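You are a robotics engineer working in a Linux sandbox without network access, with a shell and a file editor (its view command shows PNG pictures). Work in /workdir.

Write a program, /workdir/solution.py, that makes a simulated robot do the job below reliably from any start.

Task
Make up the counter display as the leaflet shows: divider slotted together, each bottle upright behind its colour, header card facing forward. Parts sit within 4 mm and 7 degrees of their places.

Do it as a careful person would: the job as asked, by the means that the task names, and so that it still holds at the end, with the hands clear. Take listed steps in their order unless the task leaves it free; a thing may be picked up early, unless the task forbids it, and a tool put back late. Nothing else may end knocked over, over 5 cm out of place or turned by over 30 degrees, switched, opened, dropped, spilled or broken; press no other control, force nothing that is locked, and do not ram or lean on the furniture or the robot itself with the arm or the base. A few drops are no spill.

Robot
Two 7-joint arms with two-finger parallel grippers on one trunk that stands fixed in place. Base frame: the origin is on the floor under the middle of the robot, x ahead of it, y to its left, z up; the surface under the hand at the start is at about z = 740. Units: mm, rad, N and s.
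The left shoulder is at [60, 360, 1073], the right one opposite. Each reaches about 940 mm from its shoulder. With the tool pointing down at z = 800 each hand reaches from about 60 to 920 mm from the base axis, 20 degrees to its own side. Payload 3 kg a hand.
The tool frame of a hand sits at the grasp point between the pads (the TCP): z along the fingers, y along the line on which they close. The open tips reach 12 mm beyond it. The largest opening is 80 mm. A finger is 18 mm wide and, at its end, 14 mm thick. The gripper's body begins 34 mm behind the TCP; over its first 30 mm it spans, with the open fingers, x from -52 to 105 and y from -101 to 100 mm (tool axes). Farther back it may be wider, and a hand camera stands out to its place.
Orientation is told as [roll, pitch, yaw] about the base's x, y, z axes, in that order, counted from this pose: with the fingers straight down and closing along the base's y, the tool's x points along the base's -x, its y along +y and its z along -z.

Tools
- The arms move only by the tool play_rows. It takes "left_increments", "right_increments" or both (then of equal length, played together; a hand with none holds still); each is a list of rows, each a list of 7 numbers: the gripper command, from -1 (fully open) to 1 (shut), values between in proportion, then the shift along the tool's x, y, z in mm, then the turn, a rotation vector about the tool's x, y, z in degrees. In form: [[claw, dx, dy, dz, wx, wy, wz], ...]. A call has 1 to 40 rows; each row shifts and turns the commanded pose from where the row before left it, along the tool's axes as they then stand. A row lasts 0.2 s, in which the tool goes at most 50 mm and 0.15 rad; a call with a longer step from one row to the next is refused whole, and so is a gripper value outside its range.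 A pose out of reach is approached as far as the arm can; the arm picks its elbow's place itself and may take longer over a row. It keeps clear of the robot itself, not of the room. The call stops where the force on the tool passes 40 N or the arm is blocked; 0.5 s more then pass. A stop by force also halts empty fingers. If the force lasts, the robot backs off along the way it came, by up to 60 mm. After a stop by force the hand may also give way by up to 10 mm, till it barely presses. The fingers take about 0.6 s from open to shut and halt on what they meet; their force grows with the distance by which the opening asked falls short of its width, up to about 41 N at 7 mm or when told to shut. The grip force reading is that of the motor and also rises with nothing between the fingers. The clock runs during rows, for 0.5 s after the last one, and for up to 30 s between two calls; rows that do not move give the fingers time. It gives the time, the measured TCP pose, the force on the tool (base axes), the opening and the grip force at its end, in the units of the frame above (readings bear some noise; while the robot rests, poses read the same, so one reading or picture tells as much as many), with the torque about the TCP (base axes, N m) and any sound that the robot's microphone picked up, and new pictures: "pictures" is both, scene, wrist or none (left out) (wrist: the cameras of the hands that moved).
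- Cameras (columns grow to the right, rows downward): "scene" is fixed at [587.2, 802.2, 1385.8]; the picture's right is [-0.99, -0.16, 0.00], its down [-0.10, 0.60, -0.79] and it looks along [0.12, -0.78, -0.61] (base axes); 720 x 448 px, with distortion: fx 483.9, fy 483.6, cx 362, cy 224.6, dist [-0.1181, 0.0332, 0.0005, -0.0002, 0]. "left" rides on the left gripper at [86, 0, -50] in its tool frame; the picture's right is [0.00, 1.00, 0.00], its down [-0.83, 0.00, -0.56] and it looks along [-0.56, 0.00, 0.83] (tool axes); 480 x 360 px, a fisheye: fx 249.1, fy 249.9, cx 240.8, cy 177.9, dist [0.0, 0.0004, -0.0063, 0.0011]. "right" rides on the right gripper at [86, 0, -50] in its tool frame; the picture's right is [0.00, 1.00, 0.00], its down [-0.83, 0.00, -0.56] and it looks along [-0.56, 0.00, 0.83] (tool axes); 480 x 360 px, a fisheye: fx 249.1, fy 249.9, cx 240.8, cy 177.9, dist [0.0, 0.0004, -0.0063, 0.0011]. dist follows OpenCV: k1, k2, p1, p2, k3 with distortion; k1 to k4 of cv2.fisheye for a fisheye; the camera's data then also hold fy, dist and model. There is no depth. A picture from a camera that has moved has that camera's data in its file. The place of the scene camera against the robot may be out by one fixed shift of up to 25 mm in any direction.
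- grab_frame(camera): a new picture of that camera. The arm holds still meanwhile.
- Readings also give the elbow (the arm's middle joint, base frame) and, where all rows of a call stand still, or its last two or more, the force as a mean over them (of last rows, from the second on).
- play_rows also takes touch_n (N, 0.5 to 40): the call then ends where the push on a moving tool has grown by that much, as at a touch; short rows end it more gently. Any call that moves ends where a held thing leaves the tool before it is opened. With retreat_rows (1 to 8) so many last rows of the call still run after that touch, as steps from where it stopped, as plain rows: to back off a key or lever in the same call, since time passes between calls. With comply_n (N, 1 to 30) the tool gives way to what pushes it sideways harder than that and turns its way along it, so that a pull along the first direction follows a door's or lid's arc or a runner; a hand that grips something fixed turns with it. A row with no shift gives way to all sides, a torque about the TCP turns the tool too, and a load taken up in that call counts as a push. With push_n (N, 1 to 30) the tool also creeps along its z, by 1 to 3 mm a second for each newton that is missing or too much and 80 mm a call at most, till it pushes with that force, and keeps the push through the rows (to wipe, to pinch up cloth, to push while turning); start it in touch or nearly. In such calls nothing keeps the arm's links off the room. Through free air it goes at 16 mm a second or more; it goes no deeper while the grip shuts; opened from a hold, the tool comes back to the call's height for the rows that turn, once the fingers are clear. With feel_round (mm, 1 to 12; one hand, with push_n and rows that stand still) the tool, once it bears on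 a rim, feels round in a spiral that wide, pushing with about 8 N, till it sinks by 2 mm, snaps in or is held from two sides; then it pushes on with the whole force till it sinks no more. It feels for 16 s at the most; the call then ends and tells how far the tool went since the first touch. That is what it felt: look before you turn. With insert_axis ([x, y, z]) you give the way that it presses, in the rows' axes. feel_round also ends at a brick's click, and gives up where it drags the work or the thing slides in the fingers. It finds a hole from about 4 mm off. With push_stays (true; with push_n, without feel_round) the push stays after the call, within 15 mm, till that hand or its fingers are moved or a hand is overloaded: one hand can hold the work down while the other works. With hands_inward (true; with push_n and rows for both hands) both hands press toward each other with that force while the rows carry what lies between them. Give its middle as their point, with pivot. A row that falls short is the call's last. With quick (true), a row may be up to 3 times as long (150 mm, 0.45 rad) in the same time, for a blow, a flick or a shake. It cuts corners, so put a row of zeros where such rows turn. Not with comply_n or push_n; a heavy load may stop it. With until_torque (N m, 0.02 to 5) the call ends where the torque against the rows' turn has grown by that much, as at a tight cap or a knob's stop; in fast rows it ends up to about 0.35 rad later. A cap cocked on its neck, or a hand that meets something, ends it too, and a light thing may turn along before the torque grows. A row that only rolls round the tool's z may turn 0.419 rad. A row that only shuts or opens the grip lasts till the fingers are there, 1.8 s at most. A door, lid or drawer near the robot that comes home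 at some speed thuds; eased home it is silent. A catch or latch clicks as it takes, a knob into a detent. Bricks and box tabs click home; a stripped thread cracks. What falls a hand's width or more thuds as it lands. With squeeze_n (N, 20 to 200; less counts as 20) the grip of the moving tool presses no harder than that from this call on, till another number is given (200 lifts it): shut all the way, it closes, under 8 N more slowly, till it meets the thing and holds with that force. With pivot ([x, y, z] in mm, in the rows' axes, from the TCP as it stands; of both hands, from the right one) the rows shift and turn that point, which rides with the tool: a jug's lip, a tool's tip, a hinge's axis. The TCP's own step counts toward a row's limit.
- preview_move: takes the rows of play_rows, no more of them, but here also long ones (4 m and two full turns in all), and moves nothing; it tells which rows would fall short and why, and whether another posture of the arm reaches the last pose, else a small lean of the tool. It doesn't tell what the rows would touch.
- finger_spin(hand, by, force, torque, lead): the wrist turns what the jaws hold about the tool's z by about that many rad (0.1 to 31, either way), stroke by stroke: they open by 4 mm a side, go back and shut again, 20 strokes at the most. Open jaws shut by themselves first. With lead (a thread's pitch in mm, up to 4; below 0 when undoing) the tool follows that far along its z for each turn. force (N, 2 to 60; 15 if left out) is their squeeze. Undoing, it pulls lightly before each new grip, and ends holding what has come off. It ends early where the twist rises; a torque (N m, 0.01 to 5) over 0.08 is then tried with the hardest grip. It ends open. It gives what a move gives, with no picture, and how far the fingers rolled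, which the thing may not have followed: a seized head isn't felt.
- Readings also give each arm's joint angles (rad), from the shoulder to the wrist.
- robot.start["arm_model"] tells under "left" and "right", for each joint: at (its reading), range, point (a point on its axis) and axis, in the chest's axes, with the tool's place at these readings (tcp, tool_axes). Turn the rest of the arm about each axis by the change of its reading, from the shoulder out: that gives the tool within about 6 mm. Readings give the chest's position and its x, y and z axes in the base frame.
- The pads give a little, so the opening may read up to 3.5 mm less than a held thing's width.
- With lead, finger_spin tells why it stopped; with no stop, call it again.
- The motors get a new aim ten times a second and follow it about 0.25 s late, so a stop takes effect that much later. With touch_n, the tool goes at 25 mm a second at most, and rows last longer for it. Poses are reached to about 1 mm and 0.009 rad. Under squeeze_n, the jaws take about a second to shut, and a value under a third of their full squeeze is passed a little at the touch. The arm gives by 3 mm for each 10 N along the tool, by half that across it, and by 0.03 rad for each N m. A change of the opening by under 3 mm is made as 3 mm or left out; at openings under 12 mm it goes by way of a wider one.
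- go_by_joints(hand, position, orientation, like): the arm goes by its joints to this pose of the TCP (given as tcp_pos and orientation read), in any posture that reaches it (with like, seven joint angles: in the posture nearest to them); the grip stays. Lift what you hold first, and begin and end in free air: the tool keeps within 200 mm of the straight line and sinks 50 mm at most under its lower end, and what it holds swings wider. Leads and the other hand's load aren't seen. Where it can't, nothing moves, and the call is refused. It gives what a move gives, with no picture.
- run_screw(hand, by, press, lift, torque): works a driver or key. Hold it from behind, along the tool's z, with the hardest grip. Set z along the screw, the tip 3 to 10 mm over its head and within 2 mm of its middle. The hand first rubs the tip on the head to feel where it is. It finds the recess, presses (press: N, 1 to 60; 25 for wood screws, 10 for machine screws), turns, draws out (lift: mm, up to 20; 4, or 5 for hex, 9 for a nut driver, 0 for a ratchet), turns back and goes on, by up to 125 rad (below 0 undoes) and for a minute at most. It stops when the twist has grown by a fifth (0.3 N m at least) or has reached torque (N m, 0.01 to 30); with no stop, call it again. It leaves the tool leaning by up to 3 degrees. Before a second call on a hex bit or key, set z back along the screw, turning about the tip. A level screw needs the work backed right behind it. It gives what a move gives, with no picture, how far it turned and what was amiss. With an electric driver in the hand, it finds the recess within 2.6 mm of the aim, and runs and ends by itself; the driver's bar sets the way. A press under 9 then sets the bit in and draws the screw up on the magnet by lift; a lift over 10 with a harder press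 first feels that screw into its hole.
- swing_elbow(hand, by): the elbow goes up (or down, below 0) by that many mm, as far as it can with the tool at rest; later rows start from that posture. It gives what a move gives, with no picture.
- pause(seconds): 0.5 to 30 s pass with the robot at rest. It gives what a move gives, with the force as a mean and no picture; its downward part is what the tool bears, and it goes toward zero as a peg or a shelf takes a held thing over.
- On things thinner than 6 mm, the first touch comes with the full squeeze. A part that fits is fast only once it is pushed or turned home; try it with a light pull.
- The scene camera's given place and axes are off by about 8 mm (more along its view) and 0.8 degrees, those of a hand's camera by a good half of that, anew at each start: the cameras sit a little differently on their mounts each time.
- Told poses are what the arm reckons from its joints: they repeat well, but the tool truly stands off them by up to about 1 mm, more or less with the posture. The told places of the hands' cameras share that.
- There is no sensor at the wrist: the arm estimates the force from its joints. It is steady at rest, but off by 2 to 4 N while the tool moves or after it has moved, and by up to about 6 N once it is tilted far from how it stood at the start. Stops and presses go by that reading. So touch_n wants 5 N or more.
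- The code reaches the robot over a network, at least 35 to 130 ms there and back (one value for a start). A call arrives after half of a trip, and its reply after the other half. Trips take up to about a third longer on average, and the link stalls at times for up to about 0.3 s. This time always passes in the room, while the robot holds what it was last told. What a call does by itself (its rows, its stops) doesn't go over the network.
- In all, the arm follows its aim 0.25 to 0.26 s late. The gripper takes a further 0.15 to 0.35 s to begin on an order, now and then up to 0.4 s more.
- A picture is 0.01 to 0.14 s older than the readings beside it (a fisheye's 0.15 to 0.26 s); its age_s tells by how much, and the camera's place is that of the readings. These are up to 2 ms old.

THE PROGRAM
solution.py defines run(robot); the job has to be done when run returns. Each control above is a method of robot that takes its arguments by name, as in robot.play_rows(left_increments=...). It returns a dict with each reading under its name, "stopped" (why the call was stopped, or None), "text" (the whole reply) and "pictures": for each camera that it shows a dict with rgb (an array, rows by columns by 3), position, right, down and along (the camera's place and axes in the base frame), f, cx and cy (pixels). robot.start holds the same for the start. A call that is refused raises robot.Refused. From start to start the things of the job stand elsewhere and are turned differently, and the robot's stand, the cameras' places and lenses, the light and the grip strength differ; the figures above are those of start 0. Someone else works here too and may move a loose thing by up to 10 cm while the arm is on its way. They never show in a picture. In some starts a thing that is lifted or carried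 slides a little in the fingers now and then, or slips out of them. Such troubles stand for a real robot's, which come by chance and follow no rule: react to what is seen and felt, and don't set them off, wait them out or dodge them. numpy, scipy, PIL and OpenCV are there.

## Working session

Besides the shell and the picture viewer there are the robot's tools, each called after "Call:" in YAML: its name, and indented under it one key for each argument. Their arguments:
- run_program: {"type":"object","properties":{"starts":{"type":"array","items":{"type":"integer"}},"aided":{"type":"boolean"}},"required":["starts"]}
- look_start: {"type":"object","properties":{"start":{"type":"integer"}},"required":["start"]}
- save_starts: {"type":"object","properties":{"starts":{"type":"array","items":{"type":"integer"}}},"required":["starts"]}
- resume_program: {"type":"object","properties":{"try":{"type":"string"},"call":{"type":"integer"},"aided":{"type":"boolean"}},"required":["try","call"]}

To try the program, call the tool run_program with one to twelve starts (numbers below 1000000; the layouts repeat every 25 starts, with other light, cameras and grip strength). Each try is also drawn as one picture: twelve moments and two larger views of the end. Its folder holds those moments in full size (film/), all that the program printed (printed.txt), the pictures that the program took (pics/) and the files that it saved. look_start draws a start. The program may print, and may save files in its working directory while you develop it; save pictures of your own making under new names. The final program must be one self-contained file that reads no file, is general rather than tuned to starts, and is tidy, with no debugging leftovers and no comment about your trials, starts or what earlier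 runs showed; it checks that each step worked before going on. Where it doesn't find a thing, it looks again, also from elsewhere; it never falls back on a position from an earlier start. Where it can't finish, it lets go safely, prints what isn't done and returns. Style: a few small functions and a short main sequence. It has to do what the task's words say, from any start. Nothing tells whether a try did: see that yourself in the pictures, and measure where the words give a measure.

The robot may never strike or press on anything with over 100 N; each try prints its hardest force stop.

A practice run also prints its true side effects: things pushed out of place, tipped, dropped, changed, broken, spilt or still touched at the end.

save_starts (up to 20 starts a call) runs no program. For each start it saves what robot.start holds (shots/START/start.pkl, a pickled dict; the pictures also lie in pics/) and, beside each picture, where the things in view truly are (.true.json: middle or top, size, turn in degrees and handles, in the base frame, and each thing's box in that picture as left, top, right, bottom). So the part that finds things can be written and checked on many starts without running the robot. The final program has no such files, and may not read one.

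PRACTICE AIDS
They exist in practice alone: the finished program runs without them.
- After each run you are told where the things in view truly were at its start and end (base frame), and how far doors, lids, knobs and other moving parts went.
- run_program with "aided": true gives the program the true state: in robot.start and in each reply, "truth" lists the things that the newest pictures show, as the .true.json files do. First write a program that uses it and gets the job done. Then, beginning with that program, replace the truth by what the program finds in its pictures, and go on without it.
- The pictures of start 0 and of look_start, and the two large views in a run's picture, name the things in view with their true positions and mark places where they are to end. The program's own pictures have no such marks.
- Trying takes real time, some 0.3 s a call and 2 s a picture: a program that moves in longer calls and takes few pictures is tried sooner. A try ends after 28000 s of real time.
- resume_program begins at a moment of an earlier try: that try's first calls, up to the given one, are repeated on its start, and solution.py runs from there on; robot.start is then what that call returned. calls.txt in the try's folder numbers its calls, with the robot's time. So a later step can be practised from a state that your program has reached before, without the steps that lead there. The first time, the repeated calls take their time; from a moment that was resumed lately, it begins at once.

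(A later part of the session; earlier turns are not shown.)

```bash
cd /workdir && cat src/p5*.py
```

```text
# ---------------------------------------------------------------- what is where

class Holder:
    """The box or the stand: its pose, and the poses in its frame of the parts that are in it."""

    def __init__(self, name, shape, pattern):
        self.name, self.shape, self.pattern = name, shape, pattern
        self.place = self.home = self.settled = None
        self.parts, self.shifted = {}, False

    def contents(self, but=None):
        return [(CARDS.get(name, BOTTLE), self.place @ local) for name, local in self.parts.items() if name != but]

    def things(self, but=None):
        return [(self.shape, self.place)] * (self is not but) + self.contents(but)


class Bottle:
    def __init__(self, colour, place):
        self.colour, self.place = colour, place

    def middle(self):
        return self.place @ pose(z=57)


class Scene:
    """What is known of the table."""

    def __init__(self):
        self.box, self.stand = Holder('box', BOX, BOX_PATTERN), Holder('stand', STAND, STAND_PATTERN)
        self.slots = {name: pose(0, y, 8) for name, y in zip(CARDS, SLOTS)}
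        self.stand.parts = dict(self.slots)
        self.bottles, self.misses, self.handled, self.homes = [], [], set(), {}
        self.labels, self.spots, self.fixtures = None, None, np.empty((0, 3))
        self.bounds = (280, -640), (1060, 660)

    def missing(self, colour):
        """How many bottles of this colour are neither in the box nor known to be on the table."""
        known = [self.labels[cell[1]] for cell in self.box.parts if cell not in CARDS]
        known += [bottle.colour for bottle in self.bottles]
        return (len(ROWS) if colour in COLOURS else 1) - known.count(colour)

    def loose(self, but=None):
        return [(BOTTLE, bottle.place) for bottle in self.bottles if bottle is not but]

    def things(self, but=None):
        """Everything as (shape, pose) pairs, but for one holder, part or bottle."""
        return self.box.things(but) + self.stand.things(but) + self.loose(but)

    def obstacles(self, but=None):
        return np.r_[cloud(self.things(but)), self.fixtures]


def cloud(things):
    """Points that stand for these (shape, pose) pairs as obstacles."""
    return np.concatenate([np.empty((0, 3)), *(apply(place, shape.points[::1 if shape is BOTTLE else 5])
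                                               for shape, place in things)])


def crowding(room, places, obstacles):
    """How deep the obstacle points reach into the room at each of these poses."""
    centres = places[..., :2, 3].reshape(-1, 2)
    near = obstacles[((obstacles[:, :2] > centres.min(0) - 190) & (obstacles[:, :2] < centres.max(0) + 190)).all(1)]
    local = (near - places[..., None, :3, 3]) @ places[..., :3, :3]
    return room.depth(local).max(-1, initial=0)


def trouble(arm, hands, obstacles, lift=0, margin=0):
    """0 for hand poses that the arm reaches, also that much higher, without touching anything."""
    hands = np.asarray(hands)
    low_enough = obstacles[obstacles[:, 2] > hands[..., 2, 3].min() - 45]
    wrist_room = np.linalg.norm(low_enough - arm.wrist(hands)[..., None, :], axis=-1).min(-1, initial=200)
    return (np.maximum(arm.strain(hands, margin), arm.strain(pose(z=lift) @ hands, margin))
            + crowding(HAND_ROOM, hands, low_enough) + np.maximum(70 * (2 - hands[..., 2, 2]) - wrist_room, 0))


def facing(arm, place):
    """This place, turned along the arm's bearing."""
    return pose(*place[:3, 3], yaw=arm.bearing(place))


def low_way(arm, scene, target):
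    """Hand poses that take the load to above the target, rising no sooner and no higher than the things in its way ask."""
    obstacles, room, height = scene.obstacles(), LOAD_ROOMS[arm.load], arm.aim[2, 3]
    level, way = np.array([arm.aim, *arm.way(arm.aim, at_height(target, height), 25)]), []
    for index in range(1, len(level)):
        for needed in np.arange(height, 1090, 8):
            ahead = np.array([at_height(hand, needed) for hand in level[index - 1:index + 2]])
            loads = ahead @ arm.in_hand
            if (min(apply(load, room.points)[:, 2].min() for load in loads) > TABLE - 6
                    and crowding(HAND_ROOM, ahead, obstacles).max() == crowding(room, loads, obstacles).max() == 0):
                break
        if index == len(level) - 1:
            needed = max(needed, target[2, 3])
        if needed > height + 1:
            way += [at_height(level[index - 1], each) for each in (height, needed)[index == 1:]]
            height = needed
    return [arm.within_reach(hand) for hand in (*way, at_height(level[-1], height))]


def open_spot(arm, scene):
    """A pose for the held card on the nearest open table, and one from which the other hand's camera faces it there."""
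    helper, shape, obstacles = arm.other, arm.load, scene.obstacles()
    lane = np.array([pose(x, 0, 32) for x in (-shape.half_length, 0, shape.half_length)])
    room = np.minimum(KDTree(obstacles[:, :2]).query(scene.spots)[0], scene.spots[:, 0] - scene.spots[0, 0] + 80)
    lack = shape.half_length + 60 - room
    costs = np.linalg.norm(scene.spots - (arm.aim @ arm.in_hand)[:2, 3], axis=1) + 6 * np.maximum(lack, 0)
    for spot in scene.spots[costs.argsort()]:
        sight = facing(helper, pose(*spot, TABLE))
        place, eye = sight @ pose(yaw=-100), sight @ pose(-250, 0, 260, pitch=-30)
        if helper.strain(eye) == 0 and trouble(arm, place @ lane, obstacles, 210).max() == 0:
            return place, eye
    raise Unfinished('there is no open spot that both arms reach')


def card_places(name):
    """The poses in the box that will do for this card."""
    return [PLACES[name]] if name == 'header' else [PLACES[name], PLACES[name] @ pose(yaw=180)]


def cell_places(row, column):
    """The poses of a bottle in a cell that put the fingers between its neighbours, the camera in front first."""
    return [pose(COLUMNS[column], ROWS[row], FLOOR, yaw=yaw) for yaw in (45, 135, -45, -135)]


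def entries(shape, places):
    """For each of these poses in the box, the hand poses that put a thing there: at the end, and tipped on the way in."""
    pitch = 4 * np.sign(GRIPS[shape][0, 3])
    stages = pose(), pose(z=30, pitch=pitch), pose(z=30, pitch=-pitch * (shape is SHORT))
    return np.array([[place @ stage @ GRIPS[shape] for stage in stages] for place in places])


def easiest(arm, scene, shape, places):
    """Of these poses in the box, the one at which the hand has the most reach and room."""
    obstacles = np.r_[cloud(scene.stand.things() + scene.loose()), scene.fixtures]
    troubles = trouble(arm, scene.box.place @ entries(shape, places), obstacles, 120).max(1)
    return places[(troubles + np.arange(len(places)) / 100).argmin()]


def jobs_at_box(scene, left, right):
    """For each arm, the hand poses in the box's frame that it still needs, as groups of equally good choices."""
    cards = [entries(CARDS[name], (card_places(name) * 2)[:2]) for name in CARDS if name not in scene.box.parts]
    cells = [entries(BOTTLE, cell_places(row, column)[:2])[:, :1] for row in (0, 1) for column in (0, 3)]
    return (left, np.array(cards)), (right, np.array(cells))


def between(start, end, count=7):
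    first, last = numbers(start), numbers(end)
    last[YAW] = first[YAW] + wrap(last[YAW] - first[YAW])
    return np.array([pose(*each) for each in np.linspace(first, last, count)])


WALL_GRIPS = [pose(x, y, z, yaw=yaw + turn) for turn in (0, 180) for x, y, z, yaw in (
    *((x, -49, 47, 0) for x in COLUMNS[[1, 2, 0, 3]]), *((x, y, 47, 90) for x in (-91, 91) for y in ROWS),
    *((x, 49, 63, 0) for x in COLUMNS))]


def box_drag(arms, start, end, obstacles):
    """An arm and a grip on a wall by which the box can be slid from start to end, or None."""
    way = between(start, end)
    squeezed = crowding(BOX_ROOM, way, obstacles)
    if squeezed.max() > squeezed[0] + 1:
        return None
    for grip, arm in itertools.product(WALL_GRIPS, arms):
        hands = way @ grip
        if np.ptp(arm.twist(hands)) < 180 and arm.strain(hands).max() == 0 and trouble(arm, hands, obstacles, 130).max() == 0:
            return arm, grip
    return None


def plan_box(scene, left, right, obstacles):
    """The least move of the box after which both arms have reach and room to fill it.

    Gives the trouble that remains, the box's pose, and the arm and grip that slide it there (none: it stays).
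    """
    needs, free = jobs_at_box(scene, left, right), [arm for arm in (left, right) if not arm.load]
    start = scene.box.place
    x, y, _, _, _, yaw = numbers(start)
    front = cloud([(BOX, scene.box.home), (STAND, scene.stand.home), *scene.loose()])[:, 0].min() - 40

    def remaining(box):
        return (sum(trouble(arm, box @ hands, obstacles, 120, 6).max(2).min(1).max() for arm, hands in needs)
                + max(front - apply(box, BOX.points[::20])[:, 0].min(), 0))

    best, least = (start, ()), remaining(start) - 4
    moves = grid(np.arange(-260, 21, 10), np.arange(-200, 201, 10), np.arange(-90, 91, 15))
    efforts = (np.hypot(*moves.T[:2]) + 0.8 * np.abs(moves[:, 2])) / 40
    for effort, (dx, dy, turn) in zip(np.sort(efforts), moves[efforts.argsort()]):
        if effort >= least:
            break
        if max(np.hypot(x + dx - arm.shoulder[0], y + dy - arm.shoulder[1]) for arm in (left, right)) > 800:
            continue
        box = pose(x + dx, y + dy, TABLE, yaw=yaw + turn)
        if effort + sum(arm.strain(box @ hands, 6).max(2).min(1).max() for arm, hands in needs) < least:
            cost = effort + remaining(box)
            if cost < least and (drag := box_drag(free, start, box, obstacles)):
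                best, least = (box, drag), cost
    log('plan', numbers(best[0] @ inverse(pose(x, y, TABLE)))[5] - yaw, (best[0] - start)[:2, 3], remaining(best[0]))  #D
    return remaining(best[0]), *best


def plan_stand(stand, left):
    """Where the stand has to be, drawn along its length, for the left arm to reach all that is in it."""
    grips = np.array([place @ GRIPS[HEADER] for place in (pose(0, SLOTS[4], 8), HEADER_ASIDE)])
    for pull in (0, *range(20, 220, 10)):
        place = stand.place @ pose(y=-pull)
        if left.strain(pose(z=120) @ place @ grips).max() <= (0 if pull else 5):
            break
    return place


def cap_grip(lean):
    """The hand on a bottle's cap, leaning so far from its axis, with the fingertips clear of the bottle's shoulder."""
    angle = np.radians(abs(lean))
    return pose(z=81.5 + 12 * np.cos(angle) + 9 * np.sin(angle), pitch=lean)


def bottle_grip(arm, place, obstacles):
    """The best hand pose for a bottle at this pose, and its drawback: 0 for the best kind of grip without trouble.

    A standing bottle is best taken from above; for a far one the hand leans toward the robot. A lying one is best
    taken aslant from its tip, since it can then be stood up at once, and else from above, leaning clear of its neighbours.
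    """
    if is_upright(place):
        options = [(2 * (lean > 0) + lean / 100, facing(arm, place) @ pose(yaw=turn) @ cap_grip(lean))
                   for lean in range(0, 45, 5)
                   for turn in ((180, 165, 195, 150, 210) if lean else (0, 30, -30, 60, -60, 90, -90))]
    else:
        aslant = pose(z=1.5) @ place @ cap_grip(-45)
        options = [(2 * (abs(arm.twist(aslant)) > 110), aslant)]
        for z, turn, roll, pitch in grid([50, 25, 90], [0, 180], [0, 18, -18], [0, 25]):
            hand = place @ pose(z=z, pitch=-90) @ pose(roll=roll, pitch=pitch, yaw=turn) @ pose(z=0.4 * abs(roll))
            options.append((1 + (abs(roll) + pitch) / 50, hand))
    drawbacks, hands = map(np.array, zip(*options))
    drawbacks = drawbacks + trouble(arm, hands, obstacles, 50, 0 if is_upright(place) else 20)
    return hands[drawbacks.argmin()], drawbacks.min()


def resting_places(arm, spot):
    """The poses on a spot that the load can be given: upright if the hold allows, else a bottle's tip toward the robot."""
    spot = facing(arm, pose(*spot, TABLE))
    if arm.in_hand[2, 2] > 0.5:
        return [spot @ pose(yaw=turn) for turn in (heading(arm.aim) - arm.bearing(arm.aim), 0, 180)]
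    return [spot @ pose(yaw=turn) @ (LYING if arm.load is BOTTLE else FLAT) for turn in (180, 135, 225)]


def free_place(arm, scene, near, keep_from):
    """Where to put the load down, so that the hand has room now and the right hand easily takes a bottle later."""
    obstacles, right = scene.obstacles(), min(arm, arm.other, key=lambda each: each.outward)
    footprints = KDTree(obstacles[:, :2])
    distances = np.array([np.linalg.norm(scene.spots - place[:2, 3], axis=1) for place in (near, *keep_from)])
    for spot in scene.spots[np.argsort(distances[0] + 6 * np.maximum(220 - distances[1:], 0).sum(0))]:
        for place in resting_places(arm, spot):
            if (footprints.query(apply(place, arm.load.points)[:, :2])[0].min() > 25
                    and trouble(arm, arm.holding(place), obstacles, 50) == 0
                    and (arm.load is not BOTTLE or bottle_grip(right, place, obstacles)[1] == 0)):
                return place
    raise Unfinished('there is no free spot on the table')
```

```bash
cd /workdir && cat src/p6*.py
```

```text
# ---------------------------------------------------------------- finding things

def over(arm, place, height, turn=0):
    """A pose from which the arm's camera looks down on this place."""
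    return arm.within_reach(pose(*place[:2, 3], height, yaw=heading(place) + turn))


def locate(view, shape, place, blockers, free=ON_TABLE):
    """Fits a yellow or brown thing that stands near this pose. Gives the pose and how well its outline matches."""
    place = search_edges(view, shape, place, {X: 14, Y: 14, YAW: 4}, blockers, by_colour=True)
    place, quality = fit(view, shape, place, free, blockers, by_colour=True)
    return fit(view, shape, place, free, blockers)[0], quality


def reach(arm, scene, hand):
    """Takes the hand to this pose, keeping what it carries low over the table."""
    if arm.load and not arm.is_near(hand):
        arm.other.park()
        arm.go(*low_way(arm, scene, hand), hand, step=25)
    else:
        arm.travel(hand)


def look_round(arm, *holders):
    """Views that cover the arm's half of the table, and the ground close round these holders."""
    views, turn = [], next(arm.glances)
    hands = [pose(x, y * arm.outward, 1080, yaw=turn) for x, y in ((480, 330), (720, 330), (720, 100), (480, 100))]
    hands += [over(arm, facing(arm, holder.place), 1060, turn + side) for holder in holders for side in (90, -90)]
    arm.get_ready(80)
    for hand in hands:
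        arm.travel(hand)
        views.append(arm.look())
    return views


def whole_table(scene, views):
    return Plan(views, *scene.bounds, 5)


def erase(views, things):
    for view, thing in itertools.product(views, things):
        view.erase(*thing)


def list_bottles(scene, views, yaws=()):
    """Notes the loose bottles that these views show, the clearest of each colour."""
    scene.bottles = []
    for colour, place in whole_table(scene, views).bottles(yaws, scene.misses):
        is_fixture = (np.linalg.norm(scene.fixtures[:, :2] - apply(place, (0, 0, 57))[:2], axis=1) < (12 if is_upright(place) else 40)).any()
        if scene.missing(colour) and not is_fixture:
            scene.bottles.append(Bottle(colour, place))


def survey(left, right, scene):
    """Finds the stand, the box and the bottles, and calibrates both cameras on the box."""
    views = {arm: look_round(arm) for arm in (left, right)}
    all_views = views[left] + views[right]
    for holder in (scene.stand, scene.box):
        holder.place, score = whole_table(scene, all_views).best(holder.pattern, np.arange(-180, 180, 4))
        log(holder.name, numbers(holder.place), score)  #D
        if score < 0.5:
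            raise Setback(f'the {holder.name} is not in sight')
        erase(all_views, holder.things())
    list_bottles(scene, all_views)
    first, second = (calibrate_camera(arm, scene, views[arm]) for arm in (right, left))
    if abs(heading(inverse(first) @ second)) > 90:
        raise Setback("the box's front can't be told from its back")
    list_bottles(scene, all_views)
    if len(scene.bottles) < 2:
        raise Setback('the bottles are not in sight')
    map_table(scene, all_views)
    search(left, scene, scene.stand)
    scene.box.home, scene.stand.home = scene.box.place, scene.stand.place
    scene.bounds = scene.spots[0] - 130, scene.spots[-1] + 130


def map_table(scene, views):
    """Notes the fixtures, the spots where things can be put down, and where the bottles that aren't needed belong."""
    places = np.array([place[:2, 3] for _, place in scene.things()])
    (front, right), (back, left) = places.min(0), places.max(0)
    fixtures = whole_table(scene, views).fixtures()
    scene.fixtures = fixtures[(fixtures[:, 0] > front + 100) & (BOX_ROOM.depth(apply(inverse(scene.box.place), fixtures)) < -25)]
    scene.spots = grid(np.arange(front, back, 15), np.arange(right - 160, left + 170, 15))
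    scene.homes = {bottle.colour: bottle.place for bottle in scene.bottles if bottle.colour not in COLOURS}


def sight_box(views, box, blockers):
    """Fits the box in view after view, each time from what the earlier ones have shown.

    Gives the summed quality of the sightings, the camera's mounting error, the box's pose and the misfit.
    """
    mount, misfit, sightings, qualities = np.eye(4), np.inf, {}, {}
    for view in views * 2:
        view.camera = view.told @ mount
        seen, qualities[view] = locate(view, BOX, box, blockers, range(6))
        points = view.outline(BOX, seen, blockers)[0][::4]
        sightings.pop(view, None)
        if qualities[view] > 0.8 and len(points) > 60:
            sightings[view] = view, points, view.project(apply(seen, points))
            mount, box, misfit = calibrate(list(sightings.values()), box)
    log('sight', np.array(list(qualities.values())), len(sightings))  #D
    return sum(qualities[view] for view in sightings), mount, box, misfit


def calibrate_camera(arm, scene, far_views):
    """Looks at the box from four sides to learn how the camera sits. Gives the box's pose, the right way round."""
    box, views = scene.box, []
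    blockers = scene.things(but=box)
    for turn, side, height in ((100, 35, 890), (35, -35, 1040), (-35, 35, 890), (-100, -35, 1040)):
        hand = arm.within_reach(facing(arm, box.place) @ pose(z=height - TABLE, yaw=turn * arm.outward) @ pose(y=side))
        if crowding(HAND_ROOM, hand, cloud(blockers)) > 0:
            hand[2, 3] = 940
        arm.travel(hand)
        views.append(arm.look())
    views = sorted(views, key=lambda view: -view.told[2, 3]) + far_views
    quality, mount, place, misfit = max((sight_box(views, box.place @ pose(yaw=turn), blockers) for turn in (0, 180)),
                                        key=lambda result: result[0])
    log('mount', numbers(mount), 'box', numbers(place), quality, misfit)  #D
    if quality < 4 or misfit > 1:
        raise Setback(f"the {arm.side} camera's pictures of the box don't agree")
    arm.mount, box.place = mount, place
    for view in views:
        view.camera = view.told @ mount
    return place


def measure(arm, scene, holder, view, place):
    """Where the view shows the box or the stand near this pose, and how sure that is."""
    holder.place, before = place, holder.place
    blockers = scene.things(but=holder) + arm.carried()
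    holder.place = before
    place, _ = locate(view, holder.shape, place, blockers)
    return place, agreement(view, holder.shape, place, blockers)


def search(arm, scene, holder):
    """Looks for the box or the stand from high up, all round the place where it was last seen."""
    views, (x, y, _, _, _, yaw) = [], numbers(holder.place)
    for turn in (0, 50, -50, 100, -100):
        arm.travel(over(arm, facing(arm, holder.place), 1060, turn))
        views.append(arm.look())
        views[-1].blockers += arm.carried()
        erase(views[-1:], [thing for other in (scene.box, scene.stand) if other is not holder for thing in other.things()])
        patch = Plan(views, (x - 260, y - 260), (x + 260, y + 260), 4)
        guesses = holder.place, patch.best(holder.pattern, yaw + np.arange(-45, 46, 3))[0]
        place, sureness = best(measure(arm, scene, holder, views[-1], guess) for guess in guesses)
        log('search', holder.name, numbers(place)[[0, 1, 5]], sureness)  #D
        if sureness > 0.65:
            holder.place = place
            return
    raise Unfinished(f'the {holder.name} is not in sight')


def confirm(arm, scene, holder, hand):
    """Goes to this hand pose and measures the box or the stand from there. Gives the view."""
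    for doubt in (0.55, 0):
        reach(arm, scene, hand)
        view, expected = arm.look(), holder.place
        place, sureness = measure(arm, scene, holder, view, expected)
        log('confirm', holder.name, numbers(place)[[0, 1, 5]], 'moved', numbers(inverse(expected) @ place)[[0, 1, 5]], sureness)  #D
        if sureness >= doubt and apart(place, expected) < 7:
            holder.place = place
            return view
        search(arm, scene, holder)
        if apart(holder.place, expected) > 5:
            break
    raise Setback(f'the {holder.name} is not where it was')


def find_card(arm, scene, holder, name, spot, turn, spans, least=0.45):
    """Measures a card in the box or the stand from above a spot in its frame. Tells whether it is there."""
    shape = CARDS[name]
    arm.get_ready(80)
    for glance in (0, 20, -20):
        hand = over(arm, holder.place @ holder.parts[name] @ spot, 1030 if shape is HEADER else 940, turn + glance)
        view, expected = confirm(arm, scene, holder, hand), holder.place @ holder.parts[name]
        blockers = scene.things(but=name)
        place, quality = fit(view, shape, search_edges(view, shape, expected, spans, blockers), sorted({Y, *spans}), blockers)
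        log('find_card', name, numbers(inverse(holder.place) @ place), quality)  #D
        if quality > least:
            if abs((inverse(expected) @ place)[0, 3]) < 2.5:
                place = shifted(place, [X], -(inverse(expected) @ place)[0, 3])
            holder.parts[name] = inverse(holder.place) @ place
            return True
    return False


def is_in_slot(arm, scene, name):
    """Looks whether a card stands in its slot, into which it may also have dropped back, and takes note of it."""
    stand, spot = scene.stand, pose(-20 if name == 'header' else 10, -15)
    span, least = (8, 0.45) if name in stand.parts else (22, 0.6)
    stand.parts.setdefault(name, scene.slots[name])
    if find_card(arm, scene, stand, name, spot, 45, {X: span, ROLL: 3}, least):
        scene.slots[name] = stand.parts[name]
    else:
        del stand.parts[name]
    return name in stand.parts


def find_fallen(arm, scene, name):
    """Looks for a strip that lies flat on the table. Gives it as a thing of its own, with its top toward -y."""
    shape = CARDS[name]
    corners = zip(apply(FLAT, shape.low), apply(FLAT, shape.high))
    strip = Holder(name, Blocks(*(np.transpose(pair).ravel() for pair in corners)), flat_pattern(shape))
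    views = look_round(arm, scene.box, scene.stand)
    erase(views, scene.things())
    strip.place, score = whole_table(scene, views).best(strip.pattern, np.arange(0, 180, 5))
    log('fallen', numbers(strip.place), score)  #D
    if shape is HEADER or score < 0.5:
        raise Setback(f'the {name} was dropped and does not lie where it can be picked up')
    view = confirm(arm, scene, strip, over(arm, facing(arm, strip.place), 900))
    log('sides', [fit(view, strip.shape, strip.place @ pose(yaw=turn), ON_TABLE, scene.things())[1] for turn in (0, 180)])  #D
    strip.place = best(fit(view, strip.shape, strip.place @ pose(yaw=turn), ON_TABLE, scene.things()) for turn in (0, 180))[0]
    return strip


def read_labels(arms, scene):
    """The colours on the box's front, from its -x end."""
    patches = [grid(x + np.arange(-12, 13, 3), [-51.5], np.arange(33, 42, 2)) for x in COLUMNS]
    hues = [np.empty((0, 2))] * len(patches)
    for turn in (0, 35, -35, 60, -60):
        hand = scene.box.place @ pose(y=-50, yaw=90 + turn) @ pose(-60, 0, 200)
        arm = min(arms, key=lambda arm: arm.strain(hand))
        view = confirm(arm, scene, scene.box, arm.within_reach(hand))
        for index, patch in enumerate(patches):
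            points = apply(scene.box.place, patch)
            points = points[view.sees(points, scene.things())]
            if len(points):
                hues[index] = np.r_[hues[index], hue_of(sample(view.smooth, view.project(points)[None])[0])]
        if min(map(len, hues)) > 15:
            seen = [np.median(each, axis=0) for each in hues]
            log('labels', np.array(seen).ravel() * 100)  #D
            return min(itertools.permutations(COLOURS),
                       key=lambda order: np.square(np.subtract(seen, [HUES[colour] for colour in order])).sum())
    raise Unfinished("the colours on the box can't be read")


def find_bottles(arm, scene):
    """Looks over the table anew for the loose bottles, with the other hand's camera too if one is missing."""
    views = []
    for each in (arm,) if arm.other.load else (arm, arm.other):
        views += look_round(each, scene.box)
        erase(views, scene.box.things() + scene.stand.things())
        list_bottles(scene, views, range(0, 360, 10))
        if not any(map(scene.missing, COLOURS)):
            break


def measure_standing(view, colour, place, blockers, span):
    """Where the view shows a bottle upright near this pose, and how well it matches (0 if the colour is another)."""
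    for share in (1, 0.3):
        place = search_edges(view, BOTTLE, place, {X: share * span, Y: share * span}, blockers)
    place, quality = fit(view, BOTTLE, place, (X, Y), blockers)
    log('  bottle', colour, place[:2, 3], quality, view.share(colour, apply(place, ring(10, 88))))  #D
    return place, quality * (view.share(colour, apply(place, ring(10, 88))) > 0.6)


def spot_bottle(view, colour, near, blockers):
    """Where the view shows a bottle round this place, upright or on its side, and how well its edges and colours match."""
    erase([view], blockers)
    patch, spans = Plan([view], near[:2, 3] - 130, near[:2, 3] + 130, 2), {Y: 4, Z: 10, ROLL: 4}
    standing, first_score = patch.best(standing_pattern(colour), [0])
    standing, first = measure_standing(view, colour, standing, blockers, 8)
    lying, second_score = patch.best(lying_pattern(colour), np.arange(0, 360, 4))
    lying, second = fit(view, BOTTLE, search_edges(view, BOTTLE, lying @ LYING, spans, blockers), list(spans), blockers)
    log('  spot', colour, 'up', standing[:2, 3], first_score, first, 'lying', apply(lying, (0, 0, 57))[:2], second_score, second)  #D
    return best([(standing, first + first_score), (lying, second + second_score)])


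def measure_bottle(arm, scene, bottle):
    """Measures a loose bottle from where the hand is."""
    view, blockers = arm.look(), scene.things(but=bottle)
    if is_upright(bottle.place):
        place, quality = measure_standing(view, bottle.colour, bottle.place, blockers, 14)
        if quality > 0.42:
            bottle.place = place
            return
    place, quality = spot_bottle(view, bottle.colour, bottle.middle(), blockers)
    if quality < 1.52:
        scene.misses.append(bottle.place)
        find_bottles(arm, scene)
        raise Setback(f'a {bottle.colour} bottle is not where it was')
    bottle.place = place


def find_bottle(arm, scene, bottle):
    arm.get_ready(48)
    arm.travel(over(arm, facing(arm, bottle.middle()), 930, 30 * (len(scene.misses) % 2)))
    measure_bottle(arm, scene, bottle)


def is_filled(arm, scene, cell):
    """Looks whether a bottle of the right colour stands in this cell, and takes note of it."""
    box = scene.box
    local = box.parts.setdefault(cell, easiest(arm, scene, BOTTLE, cell_places(*cell)))
    arm.open(48)
    for height in (45, 100):
        view = confirm(arm, scene, box, box.place @ local @ GRIPS[BOTTLE] @ pose(z=height))
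        place, quality = measure_standing(view, scene.labels[cell[1]], box.place @ local, scene.things(but=cell), 4)
        if quality > 0.35 and apart(place, box.place @ local) < 5:
            return True
    del box.parts[cell]
    return False
```

```bash
cd /workdir && sed -n 1,330p src/p7*.py
```

```text
# ---------------------------------------------------------------- handling

def close_on(arm, hand, thickness):
    """Comes down along the fingers onto this pose and grips something that thick."""
    start, gap = arm.aim, 40 * (1 - arm.claw)
    arm.go(hand @ pose(z=(inverse(hand) @ start)[2, 3]), step=15)
    if arm.move(hand, step=10, touch_n=8):
        arm.open(0)
        if max(thickness - 4, 1) < arm.gap < thickness + 1.5:
            return
        arm.open(gap)
    arm.go(start, step=15)
    raise Setback('a grip missed')


def let_go(arm, gap, clearance):
    arm.open(gap)
    arm.load = None
    arm.go(arm.aim @ pose(z=clearance), step=12)


def set_down(arm, scene, near, keep_from):
    """Puts the load on the free spot nearest to one place and well away from others. Gives its pose there."""
    place = free_place(arm, scene, near, keep_from)
    log('set down', numbers(arm.holding(place)))  #D
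    reach(arm, scene, pose(z=40 if arm.load in CARDS.values() else 26) @ arm.holding(place))
    arm.move(pose(z=-6) @ arm.holding(place), step=4, touch_n=5)
    let_go(arm, arm.gap + 21, 45)
    return place


# ---------------------------------------------------------------- the box and the stand

def grip_holder(arm, scene, holder, grip, thickness):
    """Grips what is at this pose in the frame of the box or the stand, after a last look from just above it."""
    arm.open(thickness + 19)
    confirm(arm, scene, holder, holder.place @ grip @ pose(z=35))
    close_on(arm, holder.place @ grip, thickness)


def slide(arm, scene, holder, goal, grip, thickness):
    """Slides the box or the stand over the table."""
    confirm(arm, scene, holder, over(arm, holder.place, 945, heading(grip)))
    grip_holder(arm, scene, holder, grip, thickness)
    arm.move(*(between(holder.place, goal)[1:] @ grip), step=14)
    place = arm.pose @ inverse(grip)
    holder.place, holder.shifted = pose(*place[:2, 3], TABLE, yaw=heading(place)), True
    let_go(arm, thickness + 19, 35)
    confirm(arm, scene, holder, over(arm, holder.place, 945, heading(grip)))


def place_box(left, right, scene):
    """Slides the box to where both arms can work in it, after taking bottles out of its way."""
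    stand = scene.stand
    on_stand = [(STAND, pose()), (HEADER, HEADER_ASIDE), *((CARDS[name], local) for name, local in stand.parts.items())]
    stand_things = [(shape, base @ local) for shape, local in on_stand for base in (stand.place, plan_stand(stand, left))]
    for cleared in range(4):
        remaining, place, drag = plan_box(scene, left, right, np.r_[cloud(scene.loose() + stand_things), scene.fixtures])
        if remaining < 6 or cleared == 3 or right.load:
            break
        bottle = min(scene.bottles, key=lambda each: apart(each.place, place))
        move_bottle(right, scene, bottle, bottle.place, keep_from=[place])
    if drag:
        slide(drag[0], scene, scene.box, place, drag[1], 3)
    scene.box.settled = scene.box.place


def keep_box_in_reach(left, right, scene):
    if apart(scene.box.place, scene.box.settled) > 15:
        place_box(left, right, scene)


def pull_stand(arm, scene):
    """Draws the stand toward the arm, if the header is out of reach."""
    goal = plan_stand(scene.stand, arm)
    if apart(goal, scene.stand.place) > 10:
        slide(arm, scene, scene.stand, goal, pose(0, SLOTS[0], 48), 3)


def stand_back(arm, scene):
    """Slides the empty stand back to where it stood."""
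    if scene.stand.shifted and not scene.stand.parts and apart(scene.stand.place, scene.stand.home) > 25:
        slide(arm, scene, scene.stand, scene.stand.home, pose(0, SLOTS[0], 26), 19)


# ---------------------------------------------------------------- the cards

def take_card(arm, scene, name):
    stand, shape = scene.stand, CARDS[name]
    grip_holder(arm, scene, stand, stand.parts[name] @ GRIPS[shape], 3)
    x, _, z, _, pitch, _ = numbers(inverse(arm.pose) @ stand.place @ stand.parts[name])
    arm.load, arm.in_hand = shape, pose(x, 0, z, pitch=pitch)


def header_aside(arm, scene):
    """Slides the header along its slot, out of the way of the hand that takes the strips."""
    stand = scene.stand
    if not is_in_slot(arm, scene, 'header'):
        raise Setback('the header is not in its slot')
    take_card(arm, scene, 'header')
    lifted, aside = pose(0, SLOTS[4], 15), HEADER_ASIDE @ pose(z=1, roll=-1)
    way = lifted @ pose(stand.parts['header'][0, 3]), lifted @ pose(-80), aside
    arm.move(*(arm.holding(stand.place @ local) for local in way), step=8)
    released, expected = arm.pose @ arm.in_hand, stand.place
    let_go(arm, 22, 35)
    stand.parts['header'] = HEADER_ASIDE @ pose(roll=-2)
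    search(arm, scene, stand)
    if apart(stand.place, expected) > 5:
        stand.parts['header'], stand.shifted = inverse(stand.place) @ released, True
        raise Setback('the stand moved along with the header')


def pinch_flat(arm, scene, strip):
    """Takes a strip that lies flat by its long edges, with a light grip."""
    shape = CARDS[strip.name]
    turns = [pose(yaw=turn) for turn in (0, 180)]
    grips = np.array([turn @ pose(x, 0, 12) for turn in turns for x in ((-21, -28) if shape is SHORT else (22, -22))])
    troubles = trouble(arm, strip.place @ grips, scene.obstacles(), 60)
    log('pinch', troubles)  #D
    if troubles.min() > 12:
        raise Unfinished(f'the {strip.name} was dropped where the hand has no room')
    grip = grips[troubles.argmin()]
    arm.open(76)
    confirm(arm, scene, strip, strip.place @ grip @ pose(z=70))
    arm.go(strip.place @ grip @ pose(z=8), step=15)
    arm.move(strip.place @ grip @ pose(z=-5), step=1, touch_n=5)
    arm.go(arm.aim @ pose(z=0.5))
    arm.open(0, squeeze_n=20)
    if not 54 < arm.gap < 60:
        let_go(arm, 76, 60)
        raise Setback('a grip missed')
    arm.load, arm.in_hand = shape, inverse(grip) @ FLAT @ pose(yaw=heading(grip))


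def turn_upright(arm, scene):
    """Has the other hand take the flat strip by its end and turn it upright, and takes it back from above."""
    helper, shape = arm.other, arm.load
    end = pose(shape.half_length - 4, 0, 12, pitch=90) @ pose(yaw=180)
    meeting = pose(520, 60 * arm.outward, 1010, yaw=-90 * arm.outward)
    reach(arm, scene, meeting)
    hand, in_hand = arm.pose @ arm.in_hand @ end, inverse(GRIPS[shape] @ pose(z=12))
    helper.open(24)
    helper.go(hand @ pose(z=200), hand @ pose(z=45))
    try:
        close_on(helper, hand, 3)
        helper.load, helper.in_hand = shape, inverse(end)
        let_go(arm, 80, 130)
        helper.go(helper.holding(meeting @ in_hand), step=20)
        arm.open(22, squeeze_n=200)
        close_on(arm, meeting, 3)
        arm.load, arm.in_hand = shape, in_hand
    finally:
        let_go(helper, 24, 45)
        helper.go(helper.aim @ pose(z=180))
        helper.park()


def is_held_deep(arm, view):
    """Whether the held strip's top edge, which passes close by the camera, shows at full width against the dark pads."""
    pixels = view.project(apply(arm.pose, grid([-10], np.arange(-13, 13.1, 0.2), [-9, -5, -1]))).reshape(-1, 3, 2)
    red = uniform_filter1d(sample(view.smooth, pixels)[..., 0] * (sample(view.warmth, pixels) > 0.2), 3, axis=0)
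    darkest, brightest = (extreme(red, 25, axis=0, mode='constant') for extreme in (minimum_filter1d, maximum_filter1d))
    pads = np.percentile(sample(view.smooth, pixels)[..., 0], 20, axis=0)
    return (darkest > np.maximum(1.5 * pads, 0.85 * brightest)).any()


def finds_corner(arm, view):
    """Measures the held card by its lower corner against the table. Tells whether that is about where it should be."""
    along, across = np.arange(-9, 9, 0.1), np.arange(-5, 5.1, 0.1)
    points = apply(arm.pose @ arm.in_hand, grid(along - arm.load.half_length, across, [0]))
    warmth = sample(view.warmth, view.project(points).reshape(len(along), -1, 2))
    ridge = warmth.max(1)
    rise = ridge[20:] - ridge[:-20]
    if ridge[0] > -0.1 or rise.max() < 0.35:
        log('no corner', ridge[0], rise.max())  #D
        return False
    inside = warmth[rise.argmax() + 20]
    x, y = along[rise.argmax() + 10], across[inside > (inside.max() + ridge[0]) / 2].mean()
    log('corner', x, y, rise.max(), ridge[0])  #D
    arm.in_hand = arm.in_hand @ pose(x, y)
    return True


def seen_from_side(arm, scene, eye):
    """How the held card sits between the fingers, as the other hand's camera shows it from this pose."""
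    helper, shape = arm.other, arm.load
    helper.swing(eye)
    view = helper.look()
    helper.park()
    view.blockers += [(hand_in_view(arm.gap), arm.pose), *scene.things()]
    face = grid(np.arange(3 - shape.half_length, shape.half_length - 2, 4), [0], np.arange(3, 56, 4))

    def rated(guess, spans):
        place, quality = fit(view, shape, search_edges(view, shape, guess, spans), (X, Z, PITCH))
        return place, quality + view.share('orange', apply(place, face))

    slid = grid([4, -10, -24], np.arange(-12, 91, 6) * -np.sign(GRIPS[shape][0, 3]))
    place, score = best(rated(arm.pose @ pose(z=z, pitch=pitch) @ inverse(GRIPS[shape]), {X: 24, Z: 10, PITCH: 4})
                        for z, pitch in slid)
    usual, usual_score = rated(arm.pose @ arm.in_hand, {X: 8, Z: 4, PITCH: 2})
    log('from side', numbers(inverse(arm.pose) @ place @ GRIPS[shape])[[0, 2, 4]], score, 'near', numbers(inverse(arm.pose) @ usual @ GRIPS[shape])[[0, 2, 4]], usual_score)  #D
    return inverse(arm.pose) @ (usual if usual_score > score - 0.08 or score < 1.2 else place)


def roll_level(arm, place):
    """Sets a card that has slid on its lowest corner and rolls it level about that, so that it turns between the fingers.

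    Tells whether it then stands at this pose on the table.
    """
    tilt, gripped = np.degrees(np.arctan2(arm.in_hand[0, 2], arm.in_hand[2, 2])), inverse(arm.in_hand)[:3, 3]
    corner = pose(np.sign(tilt) * arm.load.half_length)
    tilted = (place @ corner @ pose(angle / 4, pitch=angle) @ inverse(corner) for angle in np.linspace(tilt, 0, 9))
    way = [pose(*apply(card, gripped), yaw=heading(place)) for card in tilted]
    arm.go(at_height(way[0], arm.aim[2, 3]), pose(z=35) @ way[0], step=25)
    arm.move(*way, step=5, touch_n=16)
    return apart(arm.pose, way[-1]) < 5 and not arm.move(pose(z=-9) @ way[-1], step=2, touch_n=9)


def grip_afresh(arm, scene):
    """Looks at the held card from the side. If it has slid, stands it between barely open fingers and grips it anew.

    Tells whether that was needed.
    """
    (place, eye), grip = open_spot(arm, scene), GRIPS[arm.load]
    for count in range(8):
        reach(arm, scene, at_height(place @ grip, TABLE + 240))
        arm.in_hand = seen_from_side(arm, scene, eye)
        x, _, z, _, pitch, _ = numbers(arm.in_hand @ grip)
        if abs(x) < 7 and abs(z) < 4 and abs(pitch) < 2.5:
            arm.in_hand = pose(x) @ inverse(grip)
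            return count > 0
        if roll_level(arm, place):
            arm.open(8)
            arm.go(place @ grip, step=4)
            arm.open(0)
            arm.in_hand = inverse(arm.pose) @ place
    raise Unfinished("a card doesn't stay straight between the fingers")


def lookout(arm):
    """Where the card is held, counted from its place, for the camera to see both it and the whole box beside it."""
    beside = -np.copysign(75, arm.mount[0, 3])
    return {LONG: pose(-55, beside, 196), SHORT: pose(-55, 0, 126), HEADER: pose(0, 35, 125)}[arm.load]


def way_in(shape, slot):
    """A card's way into the box as (x, y, z, pitch) of its leading lower corner, counted from where that ends.

    That corner dips in first and finds its wall. A short strip straddles the long one, which stands at the x given
    as slot, and rocks it upright onto the midline before it slides into its notch. The header finds the box's raised back.
    """
    if shape is LONG:
        return [(-5, 0, 54, 4), (-5, 0, 39, 4), (5.5, 0, 39, 4), (5.5, 0, 39, 0), (4.5, 0, 33, 0), (4, 0, 3, 0)]
    if shape is SHORT:
        return [(slot, 9, 61, 4), (slot, 9, 50, 4), (-2.5, 9, 48, 4), (-2.5, 9, 43, 4), (3.5, 9, 43, 4), (3.5, 9, 43, 0),
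                (2.5, 9, 32, 0), (2, 9, 30.3, 2.3), (3, 9, 33.7, -2.3), (2.5, 9, 32, 0), (2.5, 0, 32, 0), (2.5, 0, 3, 0)]
    return [(-4.5, -2.5, 64, 2), (-4.5, -2.5, 49, 2), (-4.5, 3.5, 49, 2), (-4.5, 3, 42, 2), (3.5, 2.5, 42, 2),
            (3, 2.5, 42, 0), (1.5, 1, 35, 0), (1, 0.5, 3, 0)]


def find_notch(arm, scene, view, local):
    """How far the long strip's notch lies from where it is expected, as x and y of the short strip at this pose in the box."""
    expected, blockers = scene.box.place @ PLACES['long strip'], scene.things(but='long strip') + arm.carried()
    place, quality = fit(view, LONG, search_edges(view, LONG, expected, {Y: 4.5}, blockers), ON_TABLE, blockers)
    log('long', numbers(inverse(expected) @ place), quality)  #D
    if quality < 0.4:
        raise Setback("the long strip doesn't stand")
    return (inverse(scene.box.place @ local) @ place @ inverse(PLACES['long strip']) @ local)[:2, 3].clip((-5, -1.5), (5, 1.5))


def height_over(arm, place):
    return (inverse(place) @ arm.pose @ arm.in_hand)[2, 3]


def work_home(arm, place, above_floor):
    """Lowers a card that is well inside the box to the floor. Where it jams, it is eased off and moved to and fro."""
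    for _ in range(4):
        if arm.is_at(above_floor) or arm.move(above_floor, step=5, touch_n=7):
            arm.move(pose(z=-9) @ above_floor, step=1.5, touch_n=5)
        log('seated', numbers(inverse(place) @ arm.pose @ arm.in_hand))  #D
        if height_over(arm, place) < 2.5:
            break
        eased = at_height(above_floor, arm.pose[2, 3] + 1.5)
        arm.go(*(eased @ pose(x, y) for x, y in ((0, 0), (2.5, 0), (-2.5, 0), (0, 0), (0, 1.5), (0, -1.5), (0, 0))), step=1)


def lower_card(arm, place, slot):
    """Lowers the held card into the box, with a halt at each bend of its way. Tells whether it came down to the floor.

    A short strip leads with the corner that tilts the long one least, and leaves that upright if it has to come out again.
    """
    end = -1 if slot > 0.5 else np.sign(GRIPS[arm.load][0, 3])
    corner = pose(end * arm.load.half_length)
    way = [arm.holding(place @ corner @ pose(end * x, y, z, pitch=end * pitch) @ inverse(corner))
           for x, y, z, pitch in way_in(arm.load, end * slot)]
    arm.go(at_height(way[0], arm.aim[2, 3]), step=15)
    if arm.move(pose(z=10) @ way[0], step=15, touch_n=7):
        arm.move(*np.repeat(way, 3, 0)[2:-2], step=5, touch_n=11 if arm.load is HEADER else 7)
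    log('entered', numbers(inverse(place) @ arm.pose @ arm.in_hand))  #D
    if height_over(arm, place) < 40:
        work_home(arm, place, way[-1])
    elif arm.load is SHORT and height_over(arm, place) < 53 and not is_upright(inverse(way[-1]) @ arm.pose):
        arm.go(way[1], step=2)
    return height_over(arm, place) < 4


def across_strip(arm):
    """How the brightness changes across the long strip's top between the fingers, in steps of 0.1 mm."""
    view, offsets = arm.look(), np.arange(-80, 81) / 10
    pixels = view.project(apply(arm.pose @ arm.in_hand, grid(np.arange(-24, 40, 2), offsets, [58])))
    return np.gradient(sample(view.smooth, pixels.reshape(-1, len(offsets), 2)).mean((0, 2)))


def stand_free(arm):
    """Lets the long strip come to rest between barely open fingers, until it is seen to stay upright."""
    upright = across_strip(arm)
    for _ in range(4):
        arm.open(0)
        arm.open(4)
        arm.robot.pause(seconds=2)
        arm.open(8)
        shifts = [np.correlate(across_strip(arm), upright, 'same').argmax() - len(upright) // 2 for _ in range(3)]
        log('tilt', shifts)  #D
        if np.abs(shifts).max() < 12 and np.ptp(shifts) < 6:
            return


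def insert_card(arm, scene, name):
    """Lowers the held card into its place. If it has slid or is blocked, it is gripped afresh for another try."""
    box, shape, is_wary = scene.box, CARDS[name], True
```

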